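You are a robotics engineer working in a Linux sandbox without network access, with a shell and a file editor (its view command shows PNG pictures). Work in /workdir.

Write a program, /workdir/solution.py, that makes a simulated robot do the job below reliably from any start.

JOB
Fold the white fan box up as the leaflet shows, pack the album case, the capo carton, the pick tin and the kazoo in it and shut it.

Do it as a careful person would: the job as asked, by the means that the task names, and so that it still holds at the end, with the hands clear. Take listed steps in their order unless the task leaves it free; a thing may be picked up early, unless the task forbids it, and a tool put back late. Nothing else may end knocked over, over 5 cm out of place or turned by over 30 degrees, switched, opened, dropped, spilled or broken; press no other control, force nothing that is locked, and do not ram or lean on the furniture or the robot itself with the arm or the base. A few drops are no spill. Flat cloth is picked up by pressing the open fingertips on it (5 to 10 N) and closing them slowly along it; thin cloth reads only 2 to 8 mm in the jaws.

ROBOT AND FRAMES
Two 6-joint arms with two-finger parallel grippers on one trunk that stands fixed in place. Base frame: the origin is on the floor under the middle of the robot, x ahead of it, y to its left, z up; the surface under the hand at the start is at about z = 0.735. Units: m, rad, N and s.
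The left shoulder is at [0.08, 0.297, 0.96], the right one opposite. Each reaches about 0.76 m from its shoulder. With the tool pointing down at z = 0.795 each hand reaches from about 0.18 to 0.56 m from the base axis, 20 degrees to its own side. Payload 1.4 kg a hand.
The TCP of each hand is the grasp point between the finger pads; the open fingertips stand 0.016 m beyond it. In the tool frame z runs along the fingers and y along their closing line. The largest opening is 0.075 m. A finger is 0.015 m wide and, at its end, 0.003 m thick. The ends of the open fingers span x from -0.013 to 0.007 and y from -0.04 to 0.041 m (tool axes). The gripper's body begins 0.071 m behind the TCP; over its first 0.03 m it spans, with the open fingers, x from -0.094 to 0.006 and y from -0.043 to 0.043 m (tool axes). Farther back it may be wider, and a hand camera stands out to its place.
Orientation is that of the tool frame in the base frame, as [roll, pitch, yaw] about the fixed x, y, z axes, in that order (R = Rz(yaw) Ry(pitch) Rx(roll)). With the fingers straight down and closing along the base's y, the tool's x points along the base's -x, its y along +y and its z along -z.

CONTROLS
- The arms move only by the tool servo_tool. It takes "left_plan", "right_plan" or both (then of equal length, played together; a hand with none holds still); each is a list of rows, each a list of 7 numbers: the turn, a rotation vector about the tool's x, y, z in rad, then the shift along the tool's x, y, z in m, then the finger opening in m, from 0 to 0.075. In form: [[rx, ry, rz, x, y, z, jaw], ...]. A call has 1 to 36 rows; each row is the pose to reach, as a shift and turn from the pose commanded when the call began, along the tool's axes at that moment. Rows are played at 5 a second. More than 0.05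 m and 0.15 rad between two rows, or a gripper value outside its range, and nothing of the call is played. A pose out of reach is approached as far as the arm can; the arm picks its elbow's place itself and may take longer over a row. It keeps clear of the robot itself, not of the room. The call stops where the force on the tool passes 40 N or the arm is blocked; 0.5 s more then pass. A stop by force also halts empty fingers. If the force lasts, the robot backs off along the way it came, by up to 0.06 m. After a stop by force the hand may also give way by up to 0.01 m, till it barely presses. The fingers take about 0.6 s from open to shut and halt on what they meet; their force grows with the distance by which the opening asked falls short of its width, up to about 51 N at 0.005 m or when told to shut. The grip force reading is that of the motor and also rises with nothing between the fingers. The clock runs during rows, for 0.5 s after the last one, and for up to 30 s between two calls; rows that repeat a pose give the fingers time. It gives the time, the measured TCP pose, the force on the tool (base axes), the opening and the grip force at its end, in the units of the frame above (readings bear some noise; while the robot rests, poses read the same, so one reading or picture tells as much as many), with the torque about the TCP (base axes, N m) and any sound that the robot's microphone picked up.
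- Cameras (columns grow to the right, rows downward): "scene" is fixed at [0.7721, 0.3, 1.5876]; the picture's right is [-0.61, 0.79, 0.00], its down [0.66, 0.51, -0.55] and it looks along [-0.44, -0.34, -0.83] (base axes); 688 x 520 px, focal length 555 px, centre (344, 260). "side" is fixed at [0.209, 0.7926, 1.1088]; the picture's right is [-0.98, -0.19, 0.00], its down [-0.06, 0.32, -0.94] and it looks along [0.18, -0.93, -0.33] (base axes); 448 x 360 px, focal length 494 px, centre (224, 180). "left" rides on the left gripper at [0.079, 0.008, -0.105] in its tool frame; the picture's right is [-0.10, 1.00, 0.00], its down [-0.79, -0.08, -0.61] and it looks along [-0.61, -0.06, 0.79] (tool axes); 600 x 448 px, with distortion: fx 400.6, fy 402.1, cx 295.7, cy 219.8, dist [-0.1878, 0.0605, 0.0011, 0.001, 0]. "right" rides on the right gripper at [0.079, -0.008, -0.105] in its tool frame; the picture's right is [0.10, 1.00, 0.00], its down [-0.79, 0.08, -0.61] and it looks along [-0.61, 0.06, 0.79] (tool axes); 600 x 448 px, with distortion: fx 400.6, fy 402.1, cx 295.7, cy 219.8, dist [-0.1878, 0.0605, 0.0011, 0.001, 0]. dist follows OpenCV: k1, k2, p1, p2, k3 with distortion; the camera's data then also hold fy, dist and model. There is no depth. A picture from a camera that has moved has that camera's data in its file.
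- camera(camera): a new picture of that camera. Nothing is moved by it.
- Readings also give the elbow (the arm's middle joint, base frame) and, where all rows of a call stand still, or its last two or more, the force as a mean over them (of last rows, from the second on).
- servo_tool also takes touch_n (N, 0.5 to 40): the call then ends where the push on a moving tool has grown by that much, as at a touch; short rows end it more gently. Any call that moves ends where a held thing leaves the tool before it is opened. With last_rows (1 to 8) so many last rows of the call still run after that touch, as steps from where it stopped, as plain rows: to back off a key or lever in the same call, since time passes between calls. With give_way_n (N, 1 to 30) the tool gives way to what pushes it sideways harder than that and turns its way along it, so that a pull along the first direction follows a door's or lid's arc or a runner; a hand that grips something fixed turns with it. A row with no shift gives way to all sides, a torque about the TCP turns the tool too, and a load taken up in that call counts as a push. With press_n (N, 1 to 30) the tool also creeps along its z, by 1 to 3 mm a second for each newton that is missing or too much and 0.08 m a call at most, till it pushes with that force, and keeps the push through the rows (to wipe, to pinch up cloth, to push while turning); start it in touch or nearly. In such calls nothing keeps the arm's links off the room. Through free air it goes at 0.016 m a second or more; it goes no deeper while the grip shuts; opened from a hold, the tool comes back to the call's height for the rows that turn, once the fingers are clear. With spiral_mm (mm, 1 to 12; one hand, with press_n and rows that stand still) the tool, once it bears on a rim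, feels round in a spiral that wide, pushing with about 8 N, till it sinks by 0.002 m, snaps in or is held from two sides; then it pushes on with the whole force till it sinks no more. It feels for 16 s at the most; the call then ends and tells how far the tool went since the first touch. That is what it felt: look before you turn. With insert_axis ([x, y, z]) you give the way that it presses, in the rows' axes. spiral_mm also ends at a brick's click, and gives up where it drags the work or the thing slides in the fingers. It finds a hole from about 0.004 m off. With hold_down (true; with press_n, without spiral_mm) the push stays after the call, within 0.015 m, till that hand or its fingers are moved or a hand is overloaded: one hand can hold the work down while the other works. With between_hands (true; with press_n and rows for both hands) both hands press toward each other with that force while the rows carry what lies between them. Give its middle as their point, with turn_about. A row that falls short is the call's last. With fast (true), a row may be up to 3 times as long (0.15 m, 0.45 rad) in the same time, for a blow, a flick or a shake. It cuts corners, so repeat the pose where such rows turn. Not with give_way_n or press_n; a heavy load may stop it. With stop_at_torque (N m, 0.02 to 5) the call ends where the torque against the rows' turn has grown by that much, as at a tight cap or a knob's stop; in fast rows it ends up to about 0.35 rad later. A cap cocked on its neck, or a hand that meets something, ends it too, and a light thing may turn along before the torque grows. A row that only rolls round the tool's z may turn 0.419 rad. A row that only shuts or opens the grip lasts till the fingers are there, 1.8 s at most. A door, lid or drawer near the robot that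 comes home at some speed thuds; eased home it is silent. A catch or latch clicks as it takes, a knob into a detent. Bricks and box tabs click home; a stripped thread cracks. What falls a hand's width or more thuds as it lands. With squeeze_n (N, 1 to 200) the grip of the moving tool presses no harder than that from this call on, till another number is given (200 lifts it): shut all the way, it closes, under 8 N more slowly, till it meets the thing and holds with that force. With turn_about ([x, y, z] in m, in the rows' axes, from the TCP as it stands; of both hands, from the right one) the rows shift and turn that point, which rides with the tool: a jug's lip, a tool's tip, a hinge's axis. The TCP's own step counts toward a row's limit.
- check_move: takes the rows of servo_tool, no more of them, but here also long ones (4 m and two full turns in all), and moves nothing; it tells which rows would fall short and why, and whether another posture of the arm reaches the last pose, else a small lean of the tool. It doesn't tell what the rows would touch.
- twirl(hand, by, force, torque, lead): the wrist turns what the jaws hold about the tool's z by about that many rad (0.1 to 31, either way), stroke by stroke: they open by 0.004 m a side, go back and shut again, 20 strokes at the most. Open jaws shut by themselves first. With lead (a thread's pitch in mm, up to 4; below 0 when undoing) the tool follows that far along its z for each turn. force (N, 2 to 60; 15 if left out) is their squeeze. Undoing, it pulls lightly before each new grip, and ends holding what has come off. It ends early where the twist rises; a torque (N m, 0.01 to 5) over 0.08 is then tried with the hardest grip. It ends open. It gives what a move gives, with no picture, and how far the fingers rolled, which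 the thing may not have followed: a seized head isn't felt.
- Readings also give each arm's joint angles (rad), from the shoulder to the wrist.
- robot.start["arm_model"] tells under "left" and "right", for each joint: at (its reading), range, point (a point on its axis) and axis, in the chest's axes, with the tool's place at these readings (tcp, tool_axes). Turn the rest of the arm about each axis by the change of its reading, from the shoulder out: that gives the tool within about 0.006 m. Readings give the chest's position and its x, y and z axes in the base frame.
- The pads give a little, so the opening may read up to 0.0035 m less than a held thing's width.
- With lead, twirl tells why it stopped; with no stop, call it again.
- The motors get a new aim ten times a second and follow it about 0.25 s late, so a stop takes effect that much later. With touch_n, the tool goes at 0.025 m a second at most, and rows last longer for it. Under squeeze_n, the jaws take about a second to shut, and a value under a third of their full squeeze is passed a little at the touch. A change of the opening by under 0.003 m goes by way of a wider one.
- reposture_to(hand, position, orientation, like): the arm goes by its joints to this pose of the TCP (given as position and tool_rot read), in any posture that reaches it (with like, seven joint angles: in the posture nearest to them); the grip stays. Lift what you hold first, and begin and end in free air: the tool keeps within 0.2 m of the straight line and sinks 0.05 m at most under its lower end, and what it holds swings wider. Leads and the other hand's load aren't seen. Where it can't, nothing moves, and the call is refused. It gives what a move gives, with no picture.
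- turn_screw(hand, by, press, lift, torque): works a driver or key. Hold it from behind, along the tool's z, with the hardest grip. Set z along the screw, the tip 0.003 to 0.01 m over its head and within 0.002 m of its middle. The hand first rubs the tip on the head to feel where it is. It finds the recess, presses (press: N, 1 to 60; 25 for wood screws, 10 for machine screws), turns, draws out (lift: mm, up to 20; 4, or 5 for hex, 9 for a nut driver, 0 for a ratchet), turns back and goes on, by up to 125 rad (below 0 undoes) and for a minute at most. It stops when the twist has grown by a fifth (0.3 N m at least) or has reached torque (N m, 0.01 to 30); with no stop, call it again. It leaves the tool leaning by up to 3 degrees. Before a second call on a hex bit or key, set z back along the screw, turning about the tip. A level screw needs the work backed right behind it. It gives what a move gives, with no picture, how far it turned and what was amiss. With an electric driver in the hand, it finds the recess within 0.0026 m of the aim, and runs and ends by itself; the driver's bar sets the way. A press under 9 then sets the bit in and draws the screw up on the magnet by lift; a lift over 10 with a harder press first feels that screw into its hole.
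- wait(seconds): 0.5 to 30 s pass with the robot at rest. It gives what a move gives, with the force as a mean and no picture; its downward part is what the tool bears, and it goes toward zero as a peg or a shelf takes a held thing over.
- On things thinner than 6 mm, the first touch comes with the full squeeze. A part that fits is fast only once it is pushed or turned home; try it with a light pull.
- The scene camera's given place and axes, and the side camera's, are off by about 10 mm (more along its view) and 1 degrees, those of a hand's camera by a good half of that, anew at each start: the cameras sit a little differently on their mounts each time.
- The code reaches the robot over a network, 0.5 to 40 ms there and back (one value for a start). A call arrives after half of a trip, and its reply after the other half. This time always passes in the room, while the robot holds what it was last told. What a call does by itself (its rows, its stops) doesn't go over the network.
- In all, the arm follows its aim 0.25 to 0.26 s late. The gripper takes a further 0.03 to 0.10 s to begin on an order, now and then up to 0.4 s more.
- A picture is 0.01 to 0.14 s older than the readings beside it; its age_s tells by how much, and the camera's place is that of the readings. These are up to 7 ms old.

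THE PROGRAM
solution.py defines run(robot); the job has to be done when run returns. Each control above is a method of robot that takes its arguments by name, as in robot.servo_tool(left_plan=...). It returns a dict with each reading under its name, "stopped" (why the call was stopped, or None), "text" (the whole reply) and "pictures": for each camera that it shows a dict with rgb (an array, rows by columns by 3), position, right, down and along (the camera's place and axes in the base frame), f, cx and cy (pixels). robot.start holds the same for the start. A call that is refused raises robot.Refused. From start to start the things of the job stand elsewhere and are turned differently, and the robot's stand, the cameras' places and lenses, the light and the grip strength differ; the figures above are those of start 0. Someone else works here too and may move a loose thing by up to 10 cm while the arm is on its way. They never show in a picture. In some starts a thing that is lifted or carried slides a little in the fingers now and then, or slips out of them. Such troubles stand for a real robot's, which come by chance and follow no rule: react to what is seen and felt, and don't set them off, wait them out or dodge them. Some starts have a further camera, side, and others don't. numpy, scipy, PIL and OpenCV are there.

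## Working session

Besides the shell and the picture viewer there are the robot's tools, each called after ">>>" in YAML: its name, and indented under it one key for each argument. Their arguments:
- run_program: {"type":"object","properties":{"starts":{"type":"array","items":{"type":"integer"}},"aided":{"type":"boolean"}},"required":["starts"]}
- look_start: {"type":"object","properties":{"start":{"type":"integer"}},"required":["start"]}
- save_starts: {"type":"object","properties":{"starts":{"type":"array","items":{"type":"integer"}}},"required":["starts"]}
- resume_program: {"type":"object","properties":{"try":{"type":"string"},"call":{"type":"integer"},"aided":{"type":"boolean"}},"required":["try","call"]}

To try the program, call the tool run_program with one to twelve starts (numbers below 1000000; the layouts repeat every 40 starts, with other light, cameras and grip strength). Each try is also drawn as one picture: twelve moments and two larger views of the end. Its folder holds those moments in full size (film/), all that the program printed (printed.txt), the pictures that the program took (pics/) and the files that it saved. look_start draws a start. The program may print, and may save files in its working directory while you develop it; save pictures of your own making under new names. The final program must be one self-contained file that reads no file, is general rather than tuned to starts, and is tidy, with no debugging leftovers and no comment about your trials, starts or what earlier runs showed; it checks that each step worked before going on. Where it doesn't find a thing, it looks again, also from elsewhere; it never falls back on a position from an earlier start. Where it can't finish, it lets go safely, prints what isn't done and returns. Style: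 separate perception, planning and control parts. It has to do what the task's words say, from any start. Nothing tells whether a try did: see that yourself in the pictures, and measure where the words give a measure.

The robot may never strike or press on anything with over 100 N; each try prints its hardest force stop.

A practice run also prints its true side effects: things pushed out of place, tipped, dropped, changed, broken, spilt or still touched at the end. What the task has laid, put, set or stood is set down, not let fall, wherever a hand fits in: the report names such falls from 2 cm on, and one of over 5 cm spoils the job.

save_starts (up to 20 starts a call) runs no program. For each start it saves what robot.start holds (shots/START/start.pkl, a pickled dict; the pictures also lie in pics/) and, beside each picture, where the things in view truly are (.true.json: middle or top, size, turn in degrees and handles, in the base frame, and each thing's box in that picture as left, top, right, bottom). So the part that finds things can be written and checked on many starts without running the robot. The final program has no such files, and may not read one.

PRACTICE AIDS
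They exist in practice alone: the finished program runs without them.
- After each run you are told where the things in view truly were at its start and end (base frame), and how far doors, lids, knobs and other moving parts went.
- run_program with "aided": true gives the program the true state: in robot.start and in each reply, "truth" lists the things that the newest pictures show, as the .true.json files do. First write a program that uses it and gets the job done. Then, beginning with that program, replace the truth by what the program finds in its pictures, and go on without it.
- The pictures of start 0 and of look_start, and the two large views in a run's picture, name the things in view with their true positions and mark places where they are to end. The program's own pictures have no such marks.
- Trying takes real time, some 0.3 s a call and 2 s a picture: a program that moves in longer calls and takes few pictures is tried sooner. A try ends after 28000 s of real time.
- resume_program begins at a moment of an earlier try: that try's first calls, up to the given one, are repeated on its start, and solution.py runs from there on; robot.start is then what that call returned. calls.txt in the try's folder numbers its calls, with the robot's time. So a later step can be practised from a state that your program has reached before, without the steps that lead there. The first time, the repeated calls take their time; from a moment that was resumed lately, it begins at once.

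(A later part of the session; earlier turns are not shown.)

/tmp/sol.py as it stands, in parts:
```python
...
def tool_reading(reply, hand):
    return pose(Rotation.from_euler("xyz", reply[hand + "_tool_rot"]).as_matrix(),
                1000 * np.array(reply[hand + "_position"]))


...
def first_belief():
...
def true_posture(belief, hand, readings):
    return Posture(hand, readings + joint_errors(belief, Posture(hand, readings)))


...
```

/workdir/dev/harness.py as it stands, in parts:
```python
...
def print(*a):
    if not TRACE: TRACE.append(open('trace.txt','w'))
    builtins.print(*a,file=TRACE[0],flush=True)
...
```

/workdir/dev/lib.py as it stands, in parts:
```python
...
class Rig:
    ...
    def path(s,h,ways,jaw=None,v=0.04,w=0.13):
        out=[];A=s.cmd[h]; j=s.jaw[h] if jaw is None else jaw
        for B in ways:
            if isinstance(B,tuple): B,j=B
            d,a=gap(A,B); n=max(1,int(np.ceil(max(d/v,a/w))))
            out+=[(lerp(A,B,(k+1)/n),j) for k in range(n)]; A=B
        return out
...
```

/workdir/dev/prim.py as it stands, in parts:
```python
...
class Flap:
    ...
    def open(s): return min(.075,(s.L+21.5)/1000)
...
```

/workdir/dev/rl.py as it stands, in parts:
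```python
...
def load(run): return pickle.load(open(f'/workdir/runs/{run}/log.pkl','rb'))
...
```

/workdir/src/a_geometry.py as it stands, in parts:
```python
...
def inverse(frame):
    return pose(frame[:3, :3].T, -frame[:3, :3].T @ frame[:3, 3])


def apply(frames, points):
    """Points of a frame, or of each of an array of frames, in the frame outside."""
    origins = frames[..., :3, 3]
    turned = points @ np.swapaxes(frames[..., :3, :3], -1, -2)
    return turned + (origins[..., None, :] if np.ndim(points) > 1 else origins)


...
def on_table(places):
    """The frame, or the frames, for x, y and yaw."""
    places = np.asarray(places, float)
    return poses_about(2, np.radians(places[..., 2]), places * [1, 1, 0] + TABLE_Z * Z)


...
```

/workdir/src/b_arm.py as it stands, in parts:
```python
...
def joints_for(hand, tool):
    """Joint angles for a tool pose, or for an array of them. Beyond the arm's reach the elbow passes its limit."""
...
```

```bash
cd /workdir; python dev/lc.py 107_start59 210 236 | cut -c1-260; echo; python dev/lc.py 107_start86 165 187 | cut -c1-260; echo;  awk '/^inner wall/{print}' runs/107_start83/trace.txt
```

```text
211 hold_near_wall:167 t507  L tip[ -6. 181.  91.] aim[ -4. 180.  93.] F[0. 0. 2.] w19.7 g0 R tip[-95. -34.  22.] aim[-95. -35.  21.] F[-1.  1.  1.] w2.0 g51 | [ 431. -170.   11.] e [-15.  -0.  -1.] NS=79 
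212 roll_inner_wall:212 t508  R tip[-96. -35.  19.] aim[-94. -35.  21.] F[-1.  0.  9.] w2.0 g51 | [ 431. -171.   11.] e [-15.   1.  -1.] NS=82 
214 roll_inner_wall:217 t513  L tip[ -3. 116.  59.] aim[ -5. 126.  49.] F[-1.  2.  0.] w46.2 g0 R tip[-95. -35.  19.] aim[-93. -35.  21.] F[-1. -0.  9.] w2.0 g51 | [ 431. -171.   11.] e [-15.   0.  -1.] FW=51 WT=71 
215 roll_inner_wall:218 t515  R tip[-92. -36.  19.] aim[-90. -35.  21.] F[-5.  0. 10.] w2.4 g51 | [ 431. -171.   11.] e [-15.   0.  -1.] NS=92 nfe=89 
216 roll_inner_wall:220 t518  L tip[-5. 84. 54.] aim[-5. 89. 50.] F[0. 2. 3.] w50.3 g0 | [ 431. -171.   11.] e [-15.   0.  -1.] ffe=98 FW=72 WT=83 IW=3 
217 roll_inner_wall:223 t522  L tip[-8. 60. 35.] aim[-5. 63. 25.] F[-5. 12. 20.] w52.7 g5 R tip[-92. -36.  19.] aim[-90. -35.  21.] F[-5. -2. 10.] w2.7 g51 | [ 432. -172.   11.] e [-16.   1.  -1.] FS=92 ffe=115 FW=88 WT=77 IW=26 
218 roll_inner_wall:223 t528  L tip[-17.  64.  16.] aim[-5. 63. 25.] F[-3.  5. 14.] w52.4 g0 R tip[-92. -36.  19.] aim[-91. -34.  21.] F[-4. -2.  8.] w2.7 g51 | [ 432. -172.   11.] e [-15.   1.  -1.] ffe=90 WT=97 IW=33 
219 roll_inner_wall:225 t530  L tip[-14.  67.   9.] aim[-5. 72. 16.] F[-1.  4.  1.] w26.2 g17 | [ 432. -171.   11.] e [-15.  -0.  -1.] IW=63 
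220 roll_inner_wall:227 t532  L tip[-12.  67.  10.] aim[-5. 72. 16.] F[-1.  2.  0.] w25.8 g15 R tip[-91. -35.  21.] aim[-91. -35.  21.] F[-1.  1.  1.] w13.6 g0 | [ 434. -171.   11.] e [-17.   0.  -1.]  
221 seat_tabs:236 t534  L tip[-9. 65. 11.] aim[-5. 78. 11.] F[-1.  2.  2.] w19.7 g27 | [ 438. -176.   11.] e [-21.   5.  -1.] FS=89 WT=81 IW=86 
222 seat_tabs:239 t537  L tip[-9. 71.  7.] aim[-5. 78. 11.] F[-1.  2.  2.] w14.6 g2 R tip[-91. -34.  21.] aim[-91. -35.  21.] F[-0. -0. -0.] w13.6 g0 | [ 437. -173.   10.] e [-20.   2.   0.] NS=90 WT=71 IW=102 
223 seat_tabs:239 t540  L tip[-9. 74.  8.] aim[-5. 78. 11.] F[-1.  2.  3.] w13.6 g0 | [ 438. -172.   10.] e [-21.   1.   0.] IW=107 
224 seat_tabs:239 t543  L tip[-8. 74.  7.] aim[-5. 78. 11.] F[-0.  1.  3.] w12.9 g0 | [ 438. -172.   10.] e [-21.   1.   0.] WT=70 
225 seat_tabs:239 t546  L tip[-8. 74.  7.] aim[-5. 78. 11.] F[-0.  0.  1.] w11.9 g0 | [ 438. -172.   10.] e [-21.   1.   0.] IW=109 
226 seat_tabs:239 t548  L tip[-8. 77.  8.] aim[-5. 78. 11.] F[ 0. -0.  2.] w11.2 g0 | [ 438. -169.   10.] e [-21.  -2.   0.]  
227 roll_inner_wall:230 t550  L tip[-7. 78. 95.] aim[-5. 78. 93.] F[-0.  0. -1.] w30.3 g0 | [ 439. -172.   10.] e [-22.   1.   0.]  
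228 roll_inner_wall:231 t552  R tip[-91. -36.  94.] aim[-93. -35.  95.] F[ 1. -0. -0.] w44.5 g0 | [ 439. -172.   10.] e [-22.   1.   0.]  
231 get_over_roll:244 t557  L tip[-15.  80.  94.] aim[-13.  80.  91.] F[-0.  1. -0.] w30.3 g0 R tip[-185. -192.  249.] aim[-186. -192.  249.] F[0. 0. 0.] w44.5 g0 | [ 439. -172.   10.] e [-16.   1.  -1.]  
232 get_over_roll:244 t560  L tip[  6.  97. 110.] aim[  6.  95. 112.] F[ 0. -0. -1.] w11.2 g0 | [ 439. -172.   10.] e [-16.   1.  -1.]  
234 press_tabs:258 t566  L tip[ 4. 79. 55.] aim[ 6. 80. 52.] F[-0. -0.  2.] w11.2 g0 R tip[-185. -192.  249.] aim[-187. -191.  249.] F[-1.  0. -0.] w44.5 g0 | [ 440. -177.   10.] e [-16.   6.  -1.] FS=87 NS=87 FW=82 WT=58 IW=61 stopped in row 19 (left hand): t
235 insist:30 t570  L tip[ -6. 119. 117.] aim[ -4. 115. 129.] F[-1. -0. -2.] w36.4 g0 R tip[-185. -192.  249.] aim[-185. -192.  249.] F[-0.  0. -0.] w44.5 g0 | [ 441. -180.   10.] e [-17.   8.  -1.] FS=83 NS=83 ffe=83 nfe=84 FW=54 WT=54 IW=57 

165 roll_inner_wall:210 t428  L tip[  1. 145. 108.] aim[  3. 144. 111.] F[ 0.  0. -0.] w45.0 g0 R tip[-113.  -35.   92.] aim[-112.  -35.   92.] F[-1. -1. -2.] w45.0 g0 | [ 408. -168.   -9.] e [-8. -2. -1.]  
166 roll_inner_wall:210 t429  R tip[-112.  -35.   92.] aim[-112.  -35.   92.] F[-1. -0.  0.] w45.0 g0 | [ 408. -168.   -9.] e [-8. -2. -1.]  
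167 roll_inner_wall:210 t431  L tip[ -5. 181.  90.] aim[ -4. 180.  92.] F[1. 0. 0.] w20.0 g0 | [ 408. -168.   -9.] e [-8. -2. -1.]  
170 hold_near_wall:167 t434  L tip[ -4. 180.  91.] aim[ -4. 179.  94.] F[-0. -1.  2.] w20.0 g0 R tip[-94. -35.  22.] aim[-95. -35.  21.] F[-0. -0.  0.] w2.0 g59 | [ 409. -166.   -9.] e [-9. -4. -1.]  
171 roll_inner_wall:212 t435  R tip[-94. -36.  20.] aim[-94. -35.  21.] F[-1.  1.  7.] w2.0 g59 | [ 408. -166.   -9.] e [-8. -4. -1.] NS=81 
173 roll_inner_wall:217 t440  L tip[ -5. 119.  53.] aim[ -4. 125.  48.] F[-1.  1. -0.] w46.6 g0 R tip[-95. -37.  20.] aim[-95. -36.  21.] F[-1.  1.  9.] w2.0 g59 | [ 408. -166.   -9.] e [-7. -2. -0.] FW=47 WT=71 
174 roll_inner_wall:218 t441  R tip[-91. -37.  20.] aim[-90. -35.  21.] F[-7. -3. 12.] w2.5 g60 | [ 409. -166.   -9.] e [-8. -2. -0.] NS=92 nfe=88 
175 roll_inner_wall:220 t444  L tip[-7. 83. 50.] aim[-4. 88. 49.] F[-0.  4.  3.] w50.6 g0 | [ 409. -166.   -9.] e [-8. -2. -0.] ffe=100 FW=73 WT=82 IW=3 
176 roll_inner_wall:223 t449  L tip[-11.  82.  13.] aim[-4. 63. 24.] F[-4. 10. 16.] w56.7 g46 R tip[-89. -38.  20.] aim[-90. -35.  21.] F[-5. -3. 11.] w2.3 g59 | [ 410. -168.   -9.] e [-9. -0. -0.] FS=84 ffe=95 FW=28 WT=111 IW=11 
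177 roll_inner_wall:225 t452  L tip[-4. 72. 20.] aim[-4. 72. 15.] F[-3.  6.  6.] w49.9 g59 R tip[-86. -40.  20.] aim[-90. -35.  21.] F[-3. -2. 11.] w2.3 g59 | [ 413. -172.   -9.] e [-12.   4.  -0.] FS=88 ffe=145 FW=57 WT=22 IW=99 
178 roll_inner_wall:227 t454  L tip[-11.  70.  21.] aim[-9. 76. 15.] F[-2.  3.  3.] w49.9 g58 R tip[-91. -35.  21.] aim[-95. -32.  21.] F[-2. -1.  0.] w14.2 g0 | [ 410. -177.  -10.] e [-5.  5.  0.] ffe=141 
179 seat_tabs:236 t456  L tip[-4. 63. 20.] aim[-4. 78. 10.] F[-2.  2.  7.] w49.9 g59 | [ 415. -186.  -10.] e [-10.  14.   0.] FS=89 NS=90 ffe=147 FW=59 
180 seat_tabs:239 t459  R tip[-91. -34.  21.] aim[-95. -32.  21.] F[-0.  0. -0.] w14.2 g0 | [ 415. -186.  -10.] e [-10.  14.   0.]  
181 seat_tabs:239 t461  | [ 415. -186.  -10.] e [-10.  14.   0.]  
182 seat_tabs:239 t464  | [ 415. -186.  -10.] e [-10.  14.   0.]  
183 seat_tabs:239 t467  | [ 415. -186.  -10.] e [-10.  14.   0.]  
184 seat_tabs:239 t469  | [ 415. -186.  -10.] e [-10.  14.   0.]  
185 roll_inner_wall:230 t471  L tip[-4. 76. 84.] aim[-4. 78. 92.] F[-1. -0. -4.] w49.9 g58 R tip[-89. -31.  23.] aim[-95. -32.  21.] F[ 1. -1.  3.] w14.4 g0 | [ 416. -162.  -11.] e [-11. -11.   1.] FS=78 NS=88 ffe=102 nfe=84 FW=42 BW=-2 T=21 
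186 roll_inner_wall:231 t473  L tip[-4. 79. 84.] aim[-4. 78. 92.] F[ 0. -0. -2.] w49.9 g58 R tip[-94. -34.  94.] aim[-93. -35.  95.] F[ 1. -0. -2.] w45.4 g0 | [ 418. -158.  -10.] e [-13. -14.   0.] ffe=106 nfe=88 FW=45 BW=-6 

inner wall @154 t408
```

```bash
cd /workdir; cat > dev/t_seat.py <<'E'
import sys,pickle,glob; sys.path[:0]=['/workdir/src','/workdir/dev']; sys.dont_write_bytecode=True
for f in sorted(glob.glob('/workdir/runs/10[2-7]_start*/log.pkl')):
    L=pickle.load(open(f,'rb')); s=''
    for c in L['calls']:
        if c['name']=='servo_tool' and c['at'] and c['at'][0].startswith(('seat_tabs','press_tabs')):
            t=c['truth'][1]; r=c['r']; ck='click' in r['text'] and 'heard' in r['text']
            s+=f" {'P' if c['at'][0][0]=='p' else ''}[{t['wall top']:.0f} {t['front wall']+t['wall top']+t['inner wall']:.1f} w{r['left_width']*1e3:.1f}]{'*' if ck else ''}{'!' if r['stopped'] else ''}"
            if ck: break
    if s: print(f.split('/')[3][:3],f.split('/')[3][9:],s[:260])
E
python dev/t_seat.py
```

```text
102 12  [74 260.2 w16.5] [70 268.2 w14.1]! [70 268.1 w14.2] [70 268.1 w13.8] [70 268.0 w12.6] [73 268.8 w12.8]! [78 268.7 w11.9] [80 268.7 w10.9] P[80 268.6 w29.9] P[80 268.6 w10.9] P[80 269.6 w12.0]*
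102 15  [77 258.3 w18.0] [70 264.1 w14.7] [70 266.6 w13.6] [70 267.3 w13.0] [78 268.6 w12.3] [80 268.8 w10.8]
102 16  [74 260.4 w16.0] [70 267.3 w14.8]! [70 267.2 w14.8] [76 268.4 w13.2]! [80 268.6 w13.4]*
102 17  [74 260.8 w16.2] [70 266.2 w14.7] [78 268.6 w13.2]! [80 268.7 w13.5]*
102 18  [71 263.6 w29.4]! [71 263.5 w15.4] [70 266.5 w14.7] [70 268.4 w13.6]! [69 268.4 w14.0] [73 268.9 w12.6]! [80 269.2 w12.9]*
102 20  [81 268.6 w14.8]*!
102 26  [76 259.5 w17.2] [80 268.7 w14.6]*!
102 28  [74 261.0 w15.8] [70 266.8 w11.8]! [70 266.7 w14.9] [72 270.0 w9.1]! [76 268.6 w13.4] [78 268.9 w12.6] [80 269.1 w10.1]! [81 268.6 w12.5]*
102 35  [74 260.4 w16.0] [76 268.8 w13.3]! [81 268.7 w14.0]*
102 38  [74 260.3 w16.5] [81 268.6 w11.7]*!
102 8  [75 259.7 w16.8] [70 267.9 w14.5]! [70 267.9 w14.8] [80 268.6 w14.2]*
103 21  [77 258.2 w18.2] [70 268.2 w14.5]! [70 268.2 w14.5] [70 268.1 w13.9] [70 268.2 w12.5] [70 268.2 w12.2]! [77 269.1 w12.5] [80 269.6 w10.9]*
104 12  [85 253.9 w18.6] [81 256.0 w17.2] [70 264.4 w13.8] [80 269.4 w9.7]! [83 268.7 w12.6]*
104 15  [77 258.8 w17.6] [70 265.0 w14.3] [70 266.1 w14.3] [76 270.0 w9.5]! [79 268.9 w12.5] [80 268.6 w11.9]*
104 16  [-1 208.0 w43.2] [-1 209.0 w43.0] [-1 209.9 w42.7] [-1 211.1 w42.2] [-1 212.5 w41.9] [-1 214.1 w41.3]
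104 18  [70 266.6 w15.0]! [70 266.6 w15.0] [70 266.5 w14.3] [70 266.7 w13.6] [76 268.6 w12.9]! [80 268.6 w12.9] [81 269.5 w12.9]*
104 22  [75 259.8 w16.8] [80 268.6 w11.7]*!
104 23  [75 259.9 w16.4] [72 262.5 w15.3] [70 268.2 w13.3]! [70 268.3 w13.7] [70 268.3 w12.5] [70 268.3 w12.5] [78 268.6 w10.8] P[79 268.7 w29.8] P[79 268.7 w10.8] P[80 269.6 w11.8]*
104 24  [77 258.2 w17.6] [71 263.8 w14.4] [70 266.6 w14.0] [70 266.9 w12.4] [73 270.0 w9.2]! [76 268.8 w12.4] [80 268.7 w11.2] P[80 268.6 w30.0] P[80 268.6 w11.2] P[81 269.6 w12.0]*
104 29  [75 259.6 w17.0] [70 267.9 w10.9]! [70 267.9 w15.0] [70 267.9 w13.9] [70 267.9 w12.9] [70 268.1 w11.9] [78 269.0 w11.6] P[79 268.7 w29.6] P[79 268.7 w10.5] P[80 269.7 w11.6]*
104 31  [74 260.8 w16.3] [78 268.5 w14.1]! [81 268.7 w14.1]*
104 32  [76 259.0 w17.3] [70 267.3 w14.7]! [70 267.2 w14.9] [80 268.6 w13.0] [82 268.7 w13.1]*
104 33  [77 258.6 w17.0] [78 268.7 w14.8]! [81 268.6 w14.1]*
104 35  [73 261.2 w15.8] [70 266.1 w14.8] [70 270.1 w8.6]! [70 268.2 w13.9] [70 268.3 w12.8]! [70 268.3 w12.4] [70 268.5 w11.9] [79 268.8 w11.0] P[80 268.7 w29.9] P[80 268.7 w11.0] P[80 269.6 w11.9]*
107 107  [75 259.7 w16.5] [70 268.4 w14.6]! [70 268.4 w14.6] [70 268.4 w13.7] [70 268.3 w13.4] [69 268.4 w12.2] [75 268.7 w11.2] P[79 268.7 w11.2]! [79 268.7 w15.3] [79 268.7 w14.4] [79 268.7 w13.7] [80 268.7 w12.7] [81 268.7 w12.3]*
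107 40  [75 260.1 w16.4] [80 268.6 w14.3]! [81 268.7 w14.3]*
107 59  [81 255.9 w19.7] [71 263.1 w14.6] [70 266.7 w13.6] [70 267.5 w12.9] [70 268.4 w11.9] [70 268.5 w11.2] P[58 201.0 w11.2]! [-1 188.0 w47.3] [-1 188.1 w47.3] [-1 188.3 w47.3] [-1 188.4 w47.3] [-1 188.5 w47.3] [-1 188.8 w47.3] P[33 162.4 w11.6]!
107 77  [74 260.9 w16.1] [80 268.7 w14.0]! [81 268.6 w14.3]*
107 81  [79 257.3 w18.6] [70 267.9 w10.9]! [70 267.8 w14.9] [80 268.7 w14.3]*
107 83  [74 260.4 w16.5] [70 267.8 w11.6]! [70 267.7 w14.7] [70 267.1 w13.9]! [78 269.2 w13.1] [80 268.7 w13.1]*
107 85  [74 260.4 w16.2] [69 268.6 w9.8]! [70 268.5 w15.0] [69 268.4 w14.1] [70 268.2 w12.6] [76 270.0 w9.5]! [78 268.6 w12.7] [80 268.7 w11.1] P[80 269.6 w12.3]*
107 86  [22 179.6 w49.9] [22 179.7 w49.9] [22 179.7 w49.9] [22 179.8 w49.9] [22 179.8 w49.9] [22 179.8 w49.9] [5 184.6 w48.8] [5 184.7 w48.8] [6 185.0 w48.8] [6 185.2 w48.8] [7 185.3 w48.8] [7 185.5 w48.8] [9 178.8 w50.4] [10 179.0 w50.4] [10 179.3 w50.4] [10 179.5 w
107 87  [81 268.6 w15.2]*!
107 89  [74 260.3 w16.3] [70 268.4 w14.5]! [70 268.3 w14.5] [70 268.3 w13.7] [70 268.3 w12.9] [76 268.6 w12.7]! [80 268.6 w12.0]*
107 91  [75 259.8 w16.8] [80 268.6 w14.4]*!
107 93  [80 268.6 w15.1]*!
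```

```bash
cd /workdir; cat > dev/t_rl.py <<'E'
import sys,pickle,glob; sys.path[:0]=['/workdir/src','/workdir/dev']; sys.dont_write_bytecode=True
from o_job import *
for f in sorted(glob.glob('/workdir/runs/10[4-9]_start*/log.pkl')):
    L=pickle.load(open(f,'rb')); s=''; k=0
    for c in L['calls']:
        if c['at'] and c['at'][0].startswith('hold_near_wall') and s: s+='\n      '; k=0
        if c['name']=='servo_tool' and c['at'] and c['at'][0].startswith('roll_inner'):
            tb,t=c['truth']; r=c['r']
            if t['front wall']<60 and k==0 or r['left_width']<0.04 or r['right_width']>0.01: continue
            k+=1
            if k>4: continue
            b=first_belief(); b.mean[:]=c['belief']
            tool=true_posture(b,'left',joints_for('left',tool_reading(r,'left'))).tool; w=r['left_width']*1e3
            tips=apply(inverse(c['box'])@tool,np.array([[0,-w/2,TIP_Z],[0,w/2,TIP_Z]])); o=tips[tips[:,1].argmax()]
            ev=apply(inverse(on_table(tb)),c['box'][:3,3])[1]
            s+=f" [{t['front wall']:.0f} {t['wall top']:.0f} {t['inner wall']:.0f} e{t['far front ear']:.0f} FS{t['far wall']:.0f} o{o[1]:.0f},{o[2]:.0f} d{ev:.0f} g{r['left_grip_force']:.0f}]{'!' if r['stopped'] else ''}"
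    if s: print(f.split('/')[3][:3],f.split('/')[3][9:],s)
E
python dev/t_rl.py | grep -v '^ *$'
```

```text
104 12  [74 84 3 e100 FS78 o104,35 d-10 g0] [89 84 45 e90 FS89 o84,5 d-10 g1]! [89 87 45 e90 FS89 o91,5 d-11 g1]
104 15  [73 81 3 e96 FS77 o105,32 d3 g0] [88 75 35 e106 FS92 o82,10 d3 g13] [88 79 51 e90 FS88 o85,-2 d2 g1]
104 16  [71 85 3 e96 FS78 o103,36 d-1 g0] [88 75 32 e110 FS92 o83,18 d0 g14] [86 86 44 e89 FS90 o86,2 d-0 g1] [86 85 47 e89 FS90 o81,6 d-0 g6]!
       [76 74 24 e114 FS81 o106,28 d-1 g1] [85 69 34 e112 FS89 o83,26 d1 g2]! [87 56 60 e107 FS92 o82,14 d1 g5] [86 78 51 e89 FS88 o82,5 d-1 g2]!
       [78 71 30 e121 FS83 o103,26 d-0 g0] [88 61 45 e120 FS92 o84,19 d-0 g7] [72 47 74 e89 FS92 o89,9 d-3 g16] [80 -3 126 e90 FS92 o85,20 d-1 g45]
104 18  [75 80 2 e100 FS75 o104,34 d9 g0] [89 72 36 e111 FS92 o81,15 d10 g7] [88 87 38 e90 FS89 o81,5 d9 g2]!
       [80 71 21 e113 FS80 o103,29 d7 g0] [90 71 56 e93 FS87 o83,4 d7 g3]!
       [78 68 28 e114 FS81 o105,26 d7 g0] [88 72 57 e89 FS88 o83,2 d6 g0]! [88 73 57 e89 FS88 o85,-1 d6 g0]
104 22  [73 82 3 e99 FS75 o103,34 d10 g0] [88 79 23 e117 FS92 o80,19 d9 g22] [87 89 38 e89 FS90 o80,2 d9 g2]
104 23  [74 81 3 e100 FS76 o103,32 d-9 g0] [88 78 20 e108 FS89 o80,22 d-9 g2]! [88 88 20 e98 FS91 o80,16 d-9 g0]!
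       [81 73 10 e105 FS78 o103,30 d-10 g0] [89 81 48 e92 FS88 o82,1 d-10 g0]
104 24  [75 78 5 e101 FS76 o102,31 d13 g0] [89 96 30 e90 FS90 o78,2 d12 g2]! [89 97 30 e90 FS90 o77,-4 d12 g0]
104 29  [73 81 2 e97 FS76 o104,34 d-3 g0] [88 76 30 e110 FS92 o81,14 d-3 g18] [88 80 50 e90 FS88 o83,-1 d-2 g0]
104 31  [75 80 2 e102 FS74 o103,35 d-0 g0] [88 78 22 e108 FS89 o81,24 d0 g0]! [88 97 32 e90 FS90 o83,1 d1 g1]
104 32  [70 84 3 e96 FS77 o103,33 d-6 g0] [88 79 24 e115 FS92 o82,16 d-6 g20] [86 86 42 e89 FS90 o82,-1 d-5 g1]
104 33  [72 83 3 e98 FS77 o104,34 d-8 g0] [88 78 25 e116 FS92 o81,18 d-7 g27] [87 89 39 e90 FS91 o81,1 d-6 g1]
104 35  [76 80 2 e101 FS76 o103,33 d6 g0] [88 79 26 e98 FS89 o81,21 d6 g3]! [87 87 19 e91 FS89 o83,20 d6 g7]! [88 96 32 e90 FS90 o82,-0 d6 g1]
107 107  [74 75 3 e90 FS78 o104,37 d1 g0] [89 74 56 e92 FS88 o83,4 d1 g2]! [88 77 51 e91 FS88 o83,0 d0 g0]
107 40  [76 79 3 e101 FS75 o102,32 d3 g0] [88 74 53 e91 FS87 o79,1 d2 g1]! [88 78 51 e90 FS88 o78,-3 d3 g0]
107 59  [72 83 3 e98 FS76 o103,37 d3 g0] [88 77 26 e115 FS92 o83,21 d4 g5] [88 97 33 e90 FS90 o87,3 d4 g0]
       [72 56 54 e112 FS86 o104,26 d2 g2] [51 44 74 e86 FS88 o91,2 d2 g10] [74 -1 115 e126 FS92 o79,14 d5 g50]
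107 77  [74 84 4 e104 FS77 o100,34 d-16 g0] [87 80 21 e118 FS92 o82,21 d-15 g5] [88 95 26 e90 FS90 o81,4 d-16 g1]! [88 97 29 e90 FS90 o82,1 d-16 g1]
107 81  [72 82 3 e95 FS77 o104,34 d-5 g0] [88 78 26 e110 FS91 o80,22 d-4 g3]! [88 78 27 e110 FS92 o81,18 d-4 g2] [86 87 39 e89 FS90 o79,4 d-4 g2]!
107 83  [74 81 3 e100 FS75 o103,36 d-4 g0] [88 77 26 e115 FS92 o81,20 d-4 g14] [87 89 39 e89 FS90 o78,2 d-0 g1]
107 85  [74 78 2 e97 FS74 o104,32 d8 g0] [89 76 27 e115 FS92 o78,15 d8 g10] [86 84 46 e89 FS89 o80,-3 d8 g1]
107 86  [73 82 3 e100 FS75 o102,33 d-3 g0] [28 111 11 e95 FS84 o107,0 d-2 g46] [57 22 99 e145 FS88 o96,18 d2 g59]
       [72 5 103 e113 FS82 o87,7 d-2 g56]
       [63 46 66 e113 FS82 o101,27 d-4 g1] [50 25 76 e88 FS78 o89,1 d-4 g7] [69 9 97 e103 FS79 o91,6 d-2 g58]
       [62 46 66 e112 FS82 o103,28 d-4 g1] [45 22 62 e88 FS78 o94,5 d-4 g0]! [48 23 61 e88 FS78 o92,0 d-4 g0] [57 23 78 e88 FS78 o102,4 d-3 g58]
107 87  [71 83 3 e93 FS78 o106,33 d10 g0] [87 81 21 e108 FS90 o80,21 d11 g2]! [87 81 26 e104 FS91 o79,19 d12 g3]! [87 81 29 e103 FS92 o79,13 d12 g1]
107 89  [71 83 3 e91 FS80 o103,31 d14 g0] [87 79 32 e104 FS92 o77,10 d14 g11] [87 81 48 e89 FS88 o77,-3 d14 g0]
107 91  [77 80 2 e102 FS76 o103,32 d2 g0] [88 78 24 e109 FS90 o78,22 d2 g2]! [88 80 26 e107 FS92 o77,15 d2 g3] [88 98 29 e90 FS90 o77,-2 d2 g0]
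107 93  [75 81 2 e102 FS75 o103,34 d-3 g0] [88 78 21 e110 FS90 o83,24 d-1 g0]! [88 80 28 e106 FS92 o80,15 d-1 g17] [88 97 30 e90 FS90 o81,1 d-2 g0]
```

```bash
cd /workdir; sed -n '/^class WallHolder/,/^class Scooper/p' src/i_styles.py; sed -n 1,80p src/i_styles.py; sed -n '/^def path_rows/,$p' src/h_ways.py
```

```text
class WallHolder(Pincher):
    """Holds the near wall while the other hand works on the front."""
    footing = [np.array([5 - SIDE_CREASE, -40, 0])]

    @staticmethod
    def roll(tool):
        """Rolls the box about its far side, which lifts the front edge off the table."""
        return [Way(hinged(SIDE_CREASE * X, Y, 16) @ tool)]

    def press(self, tool, turn_by, rows):
        """Presses the wall down on the table and turns it inward."""
        return [Way(hinged(PANELS[self.name].pivot, Y, turn_by) @ tool, [(-10 * Z, self.tip())], rows=rows)]

    def preview(self):
        tool = self.take()[-1].tool
        return [self.hover(), replace(self.roll(tool)[0], jaw=3), *self.press(tool, 12, 1)]


FRONT_REACH = 110.5


class FrontWorker(StancePart):
    """Pushes the front wall, with the inner wall that hangs on it, round its crease."""
    TILT = -35

    def behind_edge(self, v, z, force=None, **options):
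        return self.way(v, z, self.TILT, self.tip(-8) - 18 * Z, force, **options)

    def at_angle(self, angle, rows=2):
        force = polar(-np.interp(angle, (20, 55), (4, 0)), angle) + polar(2.1, angle + 90)
        return self.behind_edge(*(polar(FRONT_REACH, angle) + [END_CREASE, 0]), force, rows=rows)

    def inner_finger(self, v, z, tilt, opening, force, rows):
        return self.way(v, z, tilt, self.tip(-opening / 2), force, jaw=opening, rows=rows, gliding=True)


class Scooper(FrontWorker):
from d_goods import *
from h_ways import *
# ======================================================================================================================
# Planning: the parts that a hand can play. Their paths are in the box frame.
# ======================================================================================================================

WALLS_UP = {"far wall": 77, "near wall": 77}


class Part:
    """One hand's share in a step, done in one style. The lower its cost, the better the style."""
    hand = ""
    cost = 0.0
    works = ()       # the panels that it moves
    footing = ()     # points that need the table under them
    at_goods = False  # whether it may go among the goods on their board

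    def hover(self):
        """Where the hand waits and looks before it begins."""
        raise NotImplementedError

    def preview(self):
        """The ways that stand for its whole path."""
        raise NotImplementedError


class Looker(Part):
    """Points the hand's camera at a spot, from a height of the fingertips."""

    def __init__(self, hand, spot, axes, height, cost=0.0):
        self.hand, self.cost = hand, cost
        sight, camera = axes @ [-0.61, 0, 0.79], axes @ [79, 0, -121]
        self.tool = placed(axes, TIP_Z * Z, np.array([*spot, 0]) + sight * (height + camera[2]) / sight[2] - camera)

    def hover(self):
        return Way(self.tool, [], WIDEST)

    def preview(self):
        return [self.hover()]


class StancePart(Part):
    def __init__(self, stance, cost=0.0):
        self.stance, self.hand, self.cost = stance, stance.hand, cost
        self.way, self.tip, self.push = stance.way, stance.tip, stance.push


PANEL_REACH = {"far wall": 53.5, "near wall": 53.5, "far wing": 44.9, "near wing": 44.9, "flap": 44.2}


class Folder(StancePart):
    """Folds a panel with one hand: the inner finger presses beside the crease, the outer one works on the panel."""

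    def __init__(self, name, stance, cost=0.0):
        super().__init__(stance, cost)
        self.name, self.works, self.reach = name, (name,), PANEL_REACH[name]
        self.opening = min(WIDEST, self.reach + 24)
        self.footing = [apply(stance.frame, (-12, 0, 0))]

    def moved(self, shift):
        """The same for a crease that was felt to lie farther out."""
        return type(self)(self.name, replace(self.stance, frame=self.stance.frame @ pose(position=shift * X)))

    def inner(self, opening):
        return self.tip(-opening / 2)

    def outer(self, opening):
        return self.tip(opening / 2)

    def hover(self):
        return self.way(-11, 75, 0, self.inner(self.opening), jaw=self.opening, pushes=[])

    def take_raised_edge(self, angle, press, pull):
        wide, opening = self.inner(self.opening), self.reach * cos(angle) + 5
        return [self.way(-11, 12, -1, wide, stride=22), self.way(-11, 2, -1, wide, (0, -1), rows=2),
                self.way(-11, 2, -1, wide, (0, -press), rows=2),
                self.way(-5, 2, -1, self.inner(opening), (-pull, -press), jaw=20, rows=7)]


class Lifter(Folder):
def path_rows(ways, tool, wrench, jaw):
    """The pose, wrench and opening of each row of a path that begins in the given state."""
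    rows = []
    for way in ways:
        next_tool = tool if way.tool is None else way.tool
        next_wrench = wrench if way.pushes is None else way.wrench(next_tool)
        next_jaw = jaw if way.jaw is None else way.jaw
        distance, angle = separation(tool, next_tool)
        count = way.rows or int(np.ceil(max(distance / way.stride, angle / 6,
                                            length((next_wrench - wrench)[:3]) / 4, 1)))
        for share in np.arange(1, count + 1) / count:
            rows.append((between(tool, next_tool, share), wrench + share * (next_wrench - wrench),
                         jaw + share * (next_jaw - jaw) if way.gliding else next_jaw))
        tool, wrench, jaw = next_tool, next_wrench, next_jaw
    return rows


def path_points(ways):
    """The poses, wrenches and openings at the points of a path, as arrays."""
    rows = path_rows([replace(way, rows=1) for way in ways], ways[0].tool, np.zeros(6), SHUT)
    return [np.array(values) for values in zip(*rows)]


def pointing(yaw=0.0, lean_x=0.0, lean_y=0.0):
    """Tool axes with the fingers down but leaning toward x and y. At yaw 0 the camera is on the side of -x."""
    return rotation(np.radians([lean_y, -lean_x, 0])) @ turn(Z, yaw) @ DOWN


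def placed(axes, contact, point):
    """The tool pose with these axes whose contact point lies at the point."""
    return pose(axes, np.asarray(point, float) - axes @ contact)


def raised(way, height, **options):
    return Way(shifted(way.tool, height * Z), **options)


@dataclass
class Stance:
    """A hand that works in the upright x-z plane of a frame, with its closing line in that plane.

    facing is the side, along the frame's y, to which the fingers widen; the camera is on the other one.
    lean points the fingers toward that side, out of the plane; a tilt points them toward x, within it.
    """
    hand: str
    frame: np.ndarray
    facing: int
    lean: float = 0.0

    def tip(self, offset=0.0):
        """The point of the fingertips that comes down first, this far from their middle toward x."""
        return np.array([np.interp(self.lean, [-3, 3], [-8, 6]), -self.facing * offset, TIP_Z])

    def way(self, x, z, tilt, contact, force=None, **options):
        axes = turn(Y, -tilt) @ turn(Z, 90 * self.facing) @ DOWN @ turn(Y, -self.lean)
        if force is not None:
            options["pushes"] = [self.push(*force, contact)]
        return Way(self.frame @ placed(axes, contact, (x, 0, z)), **options)

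    def push(self, x, z, contact):
        return self.frame[:3, :3] @ [x, 0, z], contact

    def locate(self, tool, contact):
        """x and z of a point of the tool."""
        return apply(inverse(self.frame) @ tool, contact)[::2]


def crease_frame(name, along, folds):
    """The frame on a panel's crease, with x into the unfolded panel, in the box frame. along is its u or v."""
    panel = PANELS[name]
    origin = np.where(np.equal(panel.outward, 0), along, panel.crease)
    parent = panel_frames(np.eye(4), folds).get(panel.parent, np.eye(4))
    return parent @ pose(turn(Z, angle_of(*panel.outward)), (*origin, 0))


def lengthwise(hand, u, lean):
    """A stance whose x is the box's v, with the camera toward the near side."""
    return Stance(hand, pose(turn(Z, 90), (u, 0, 0)), -1, lean)


def polar(radius, degrees):
    return radius * np.array([cos(degrees), sin(degrees)])
```

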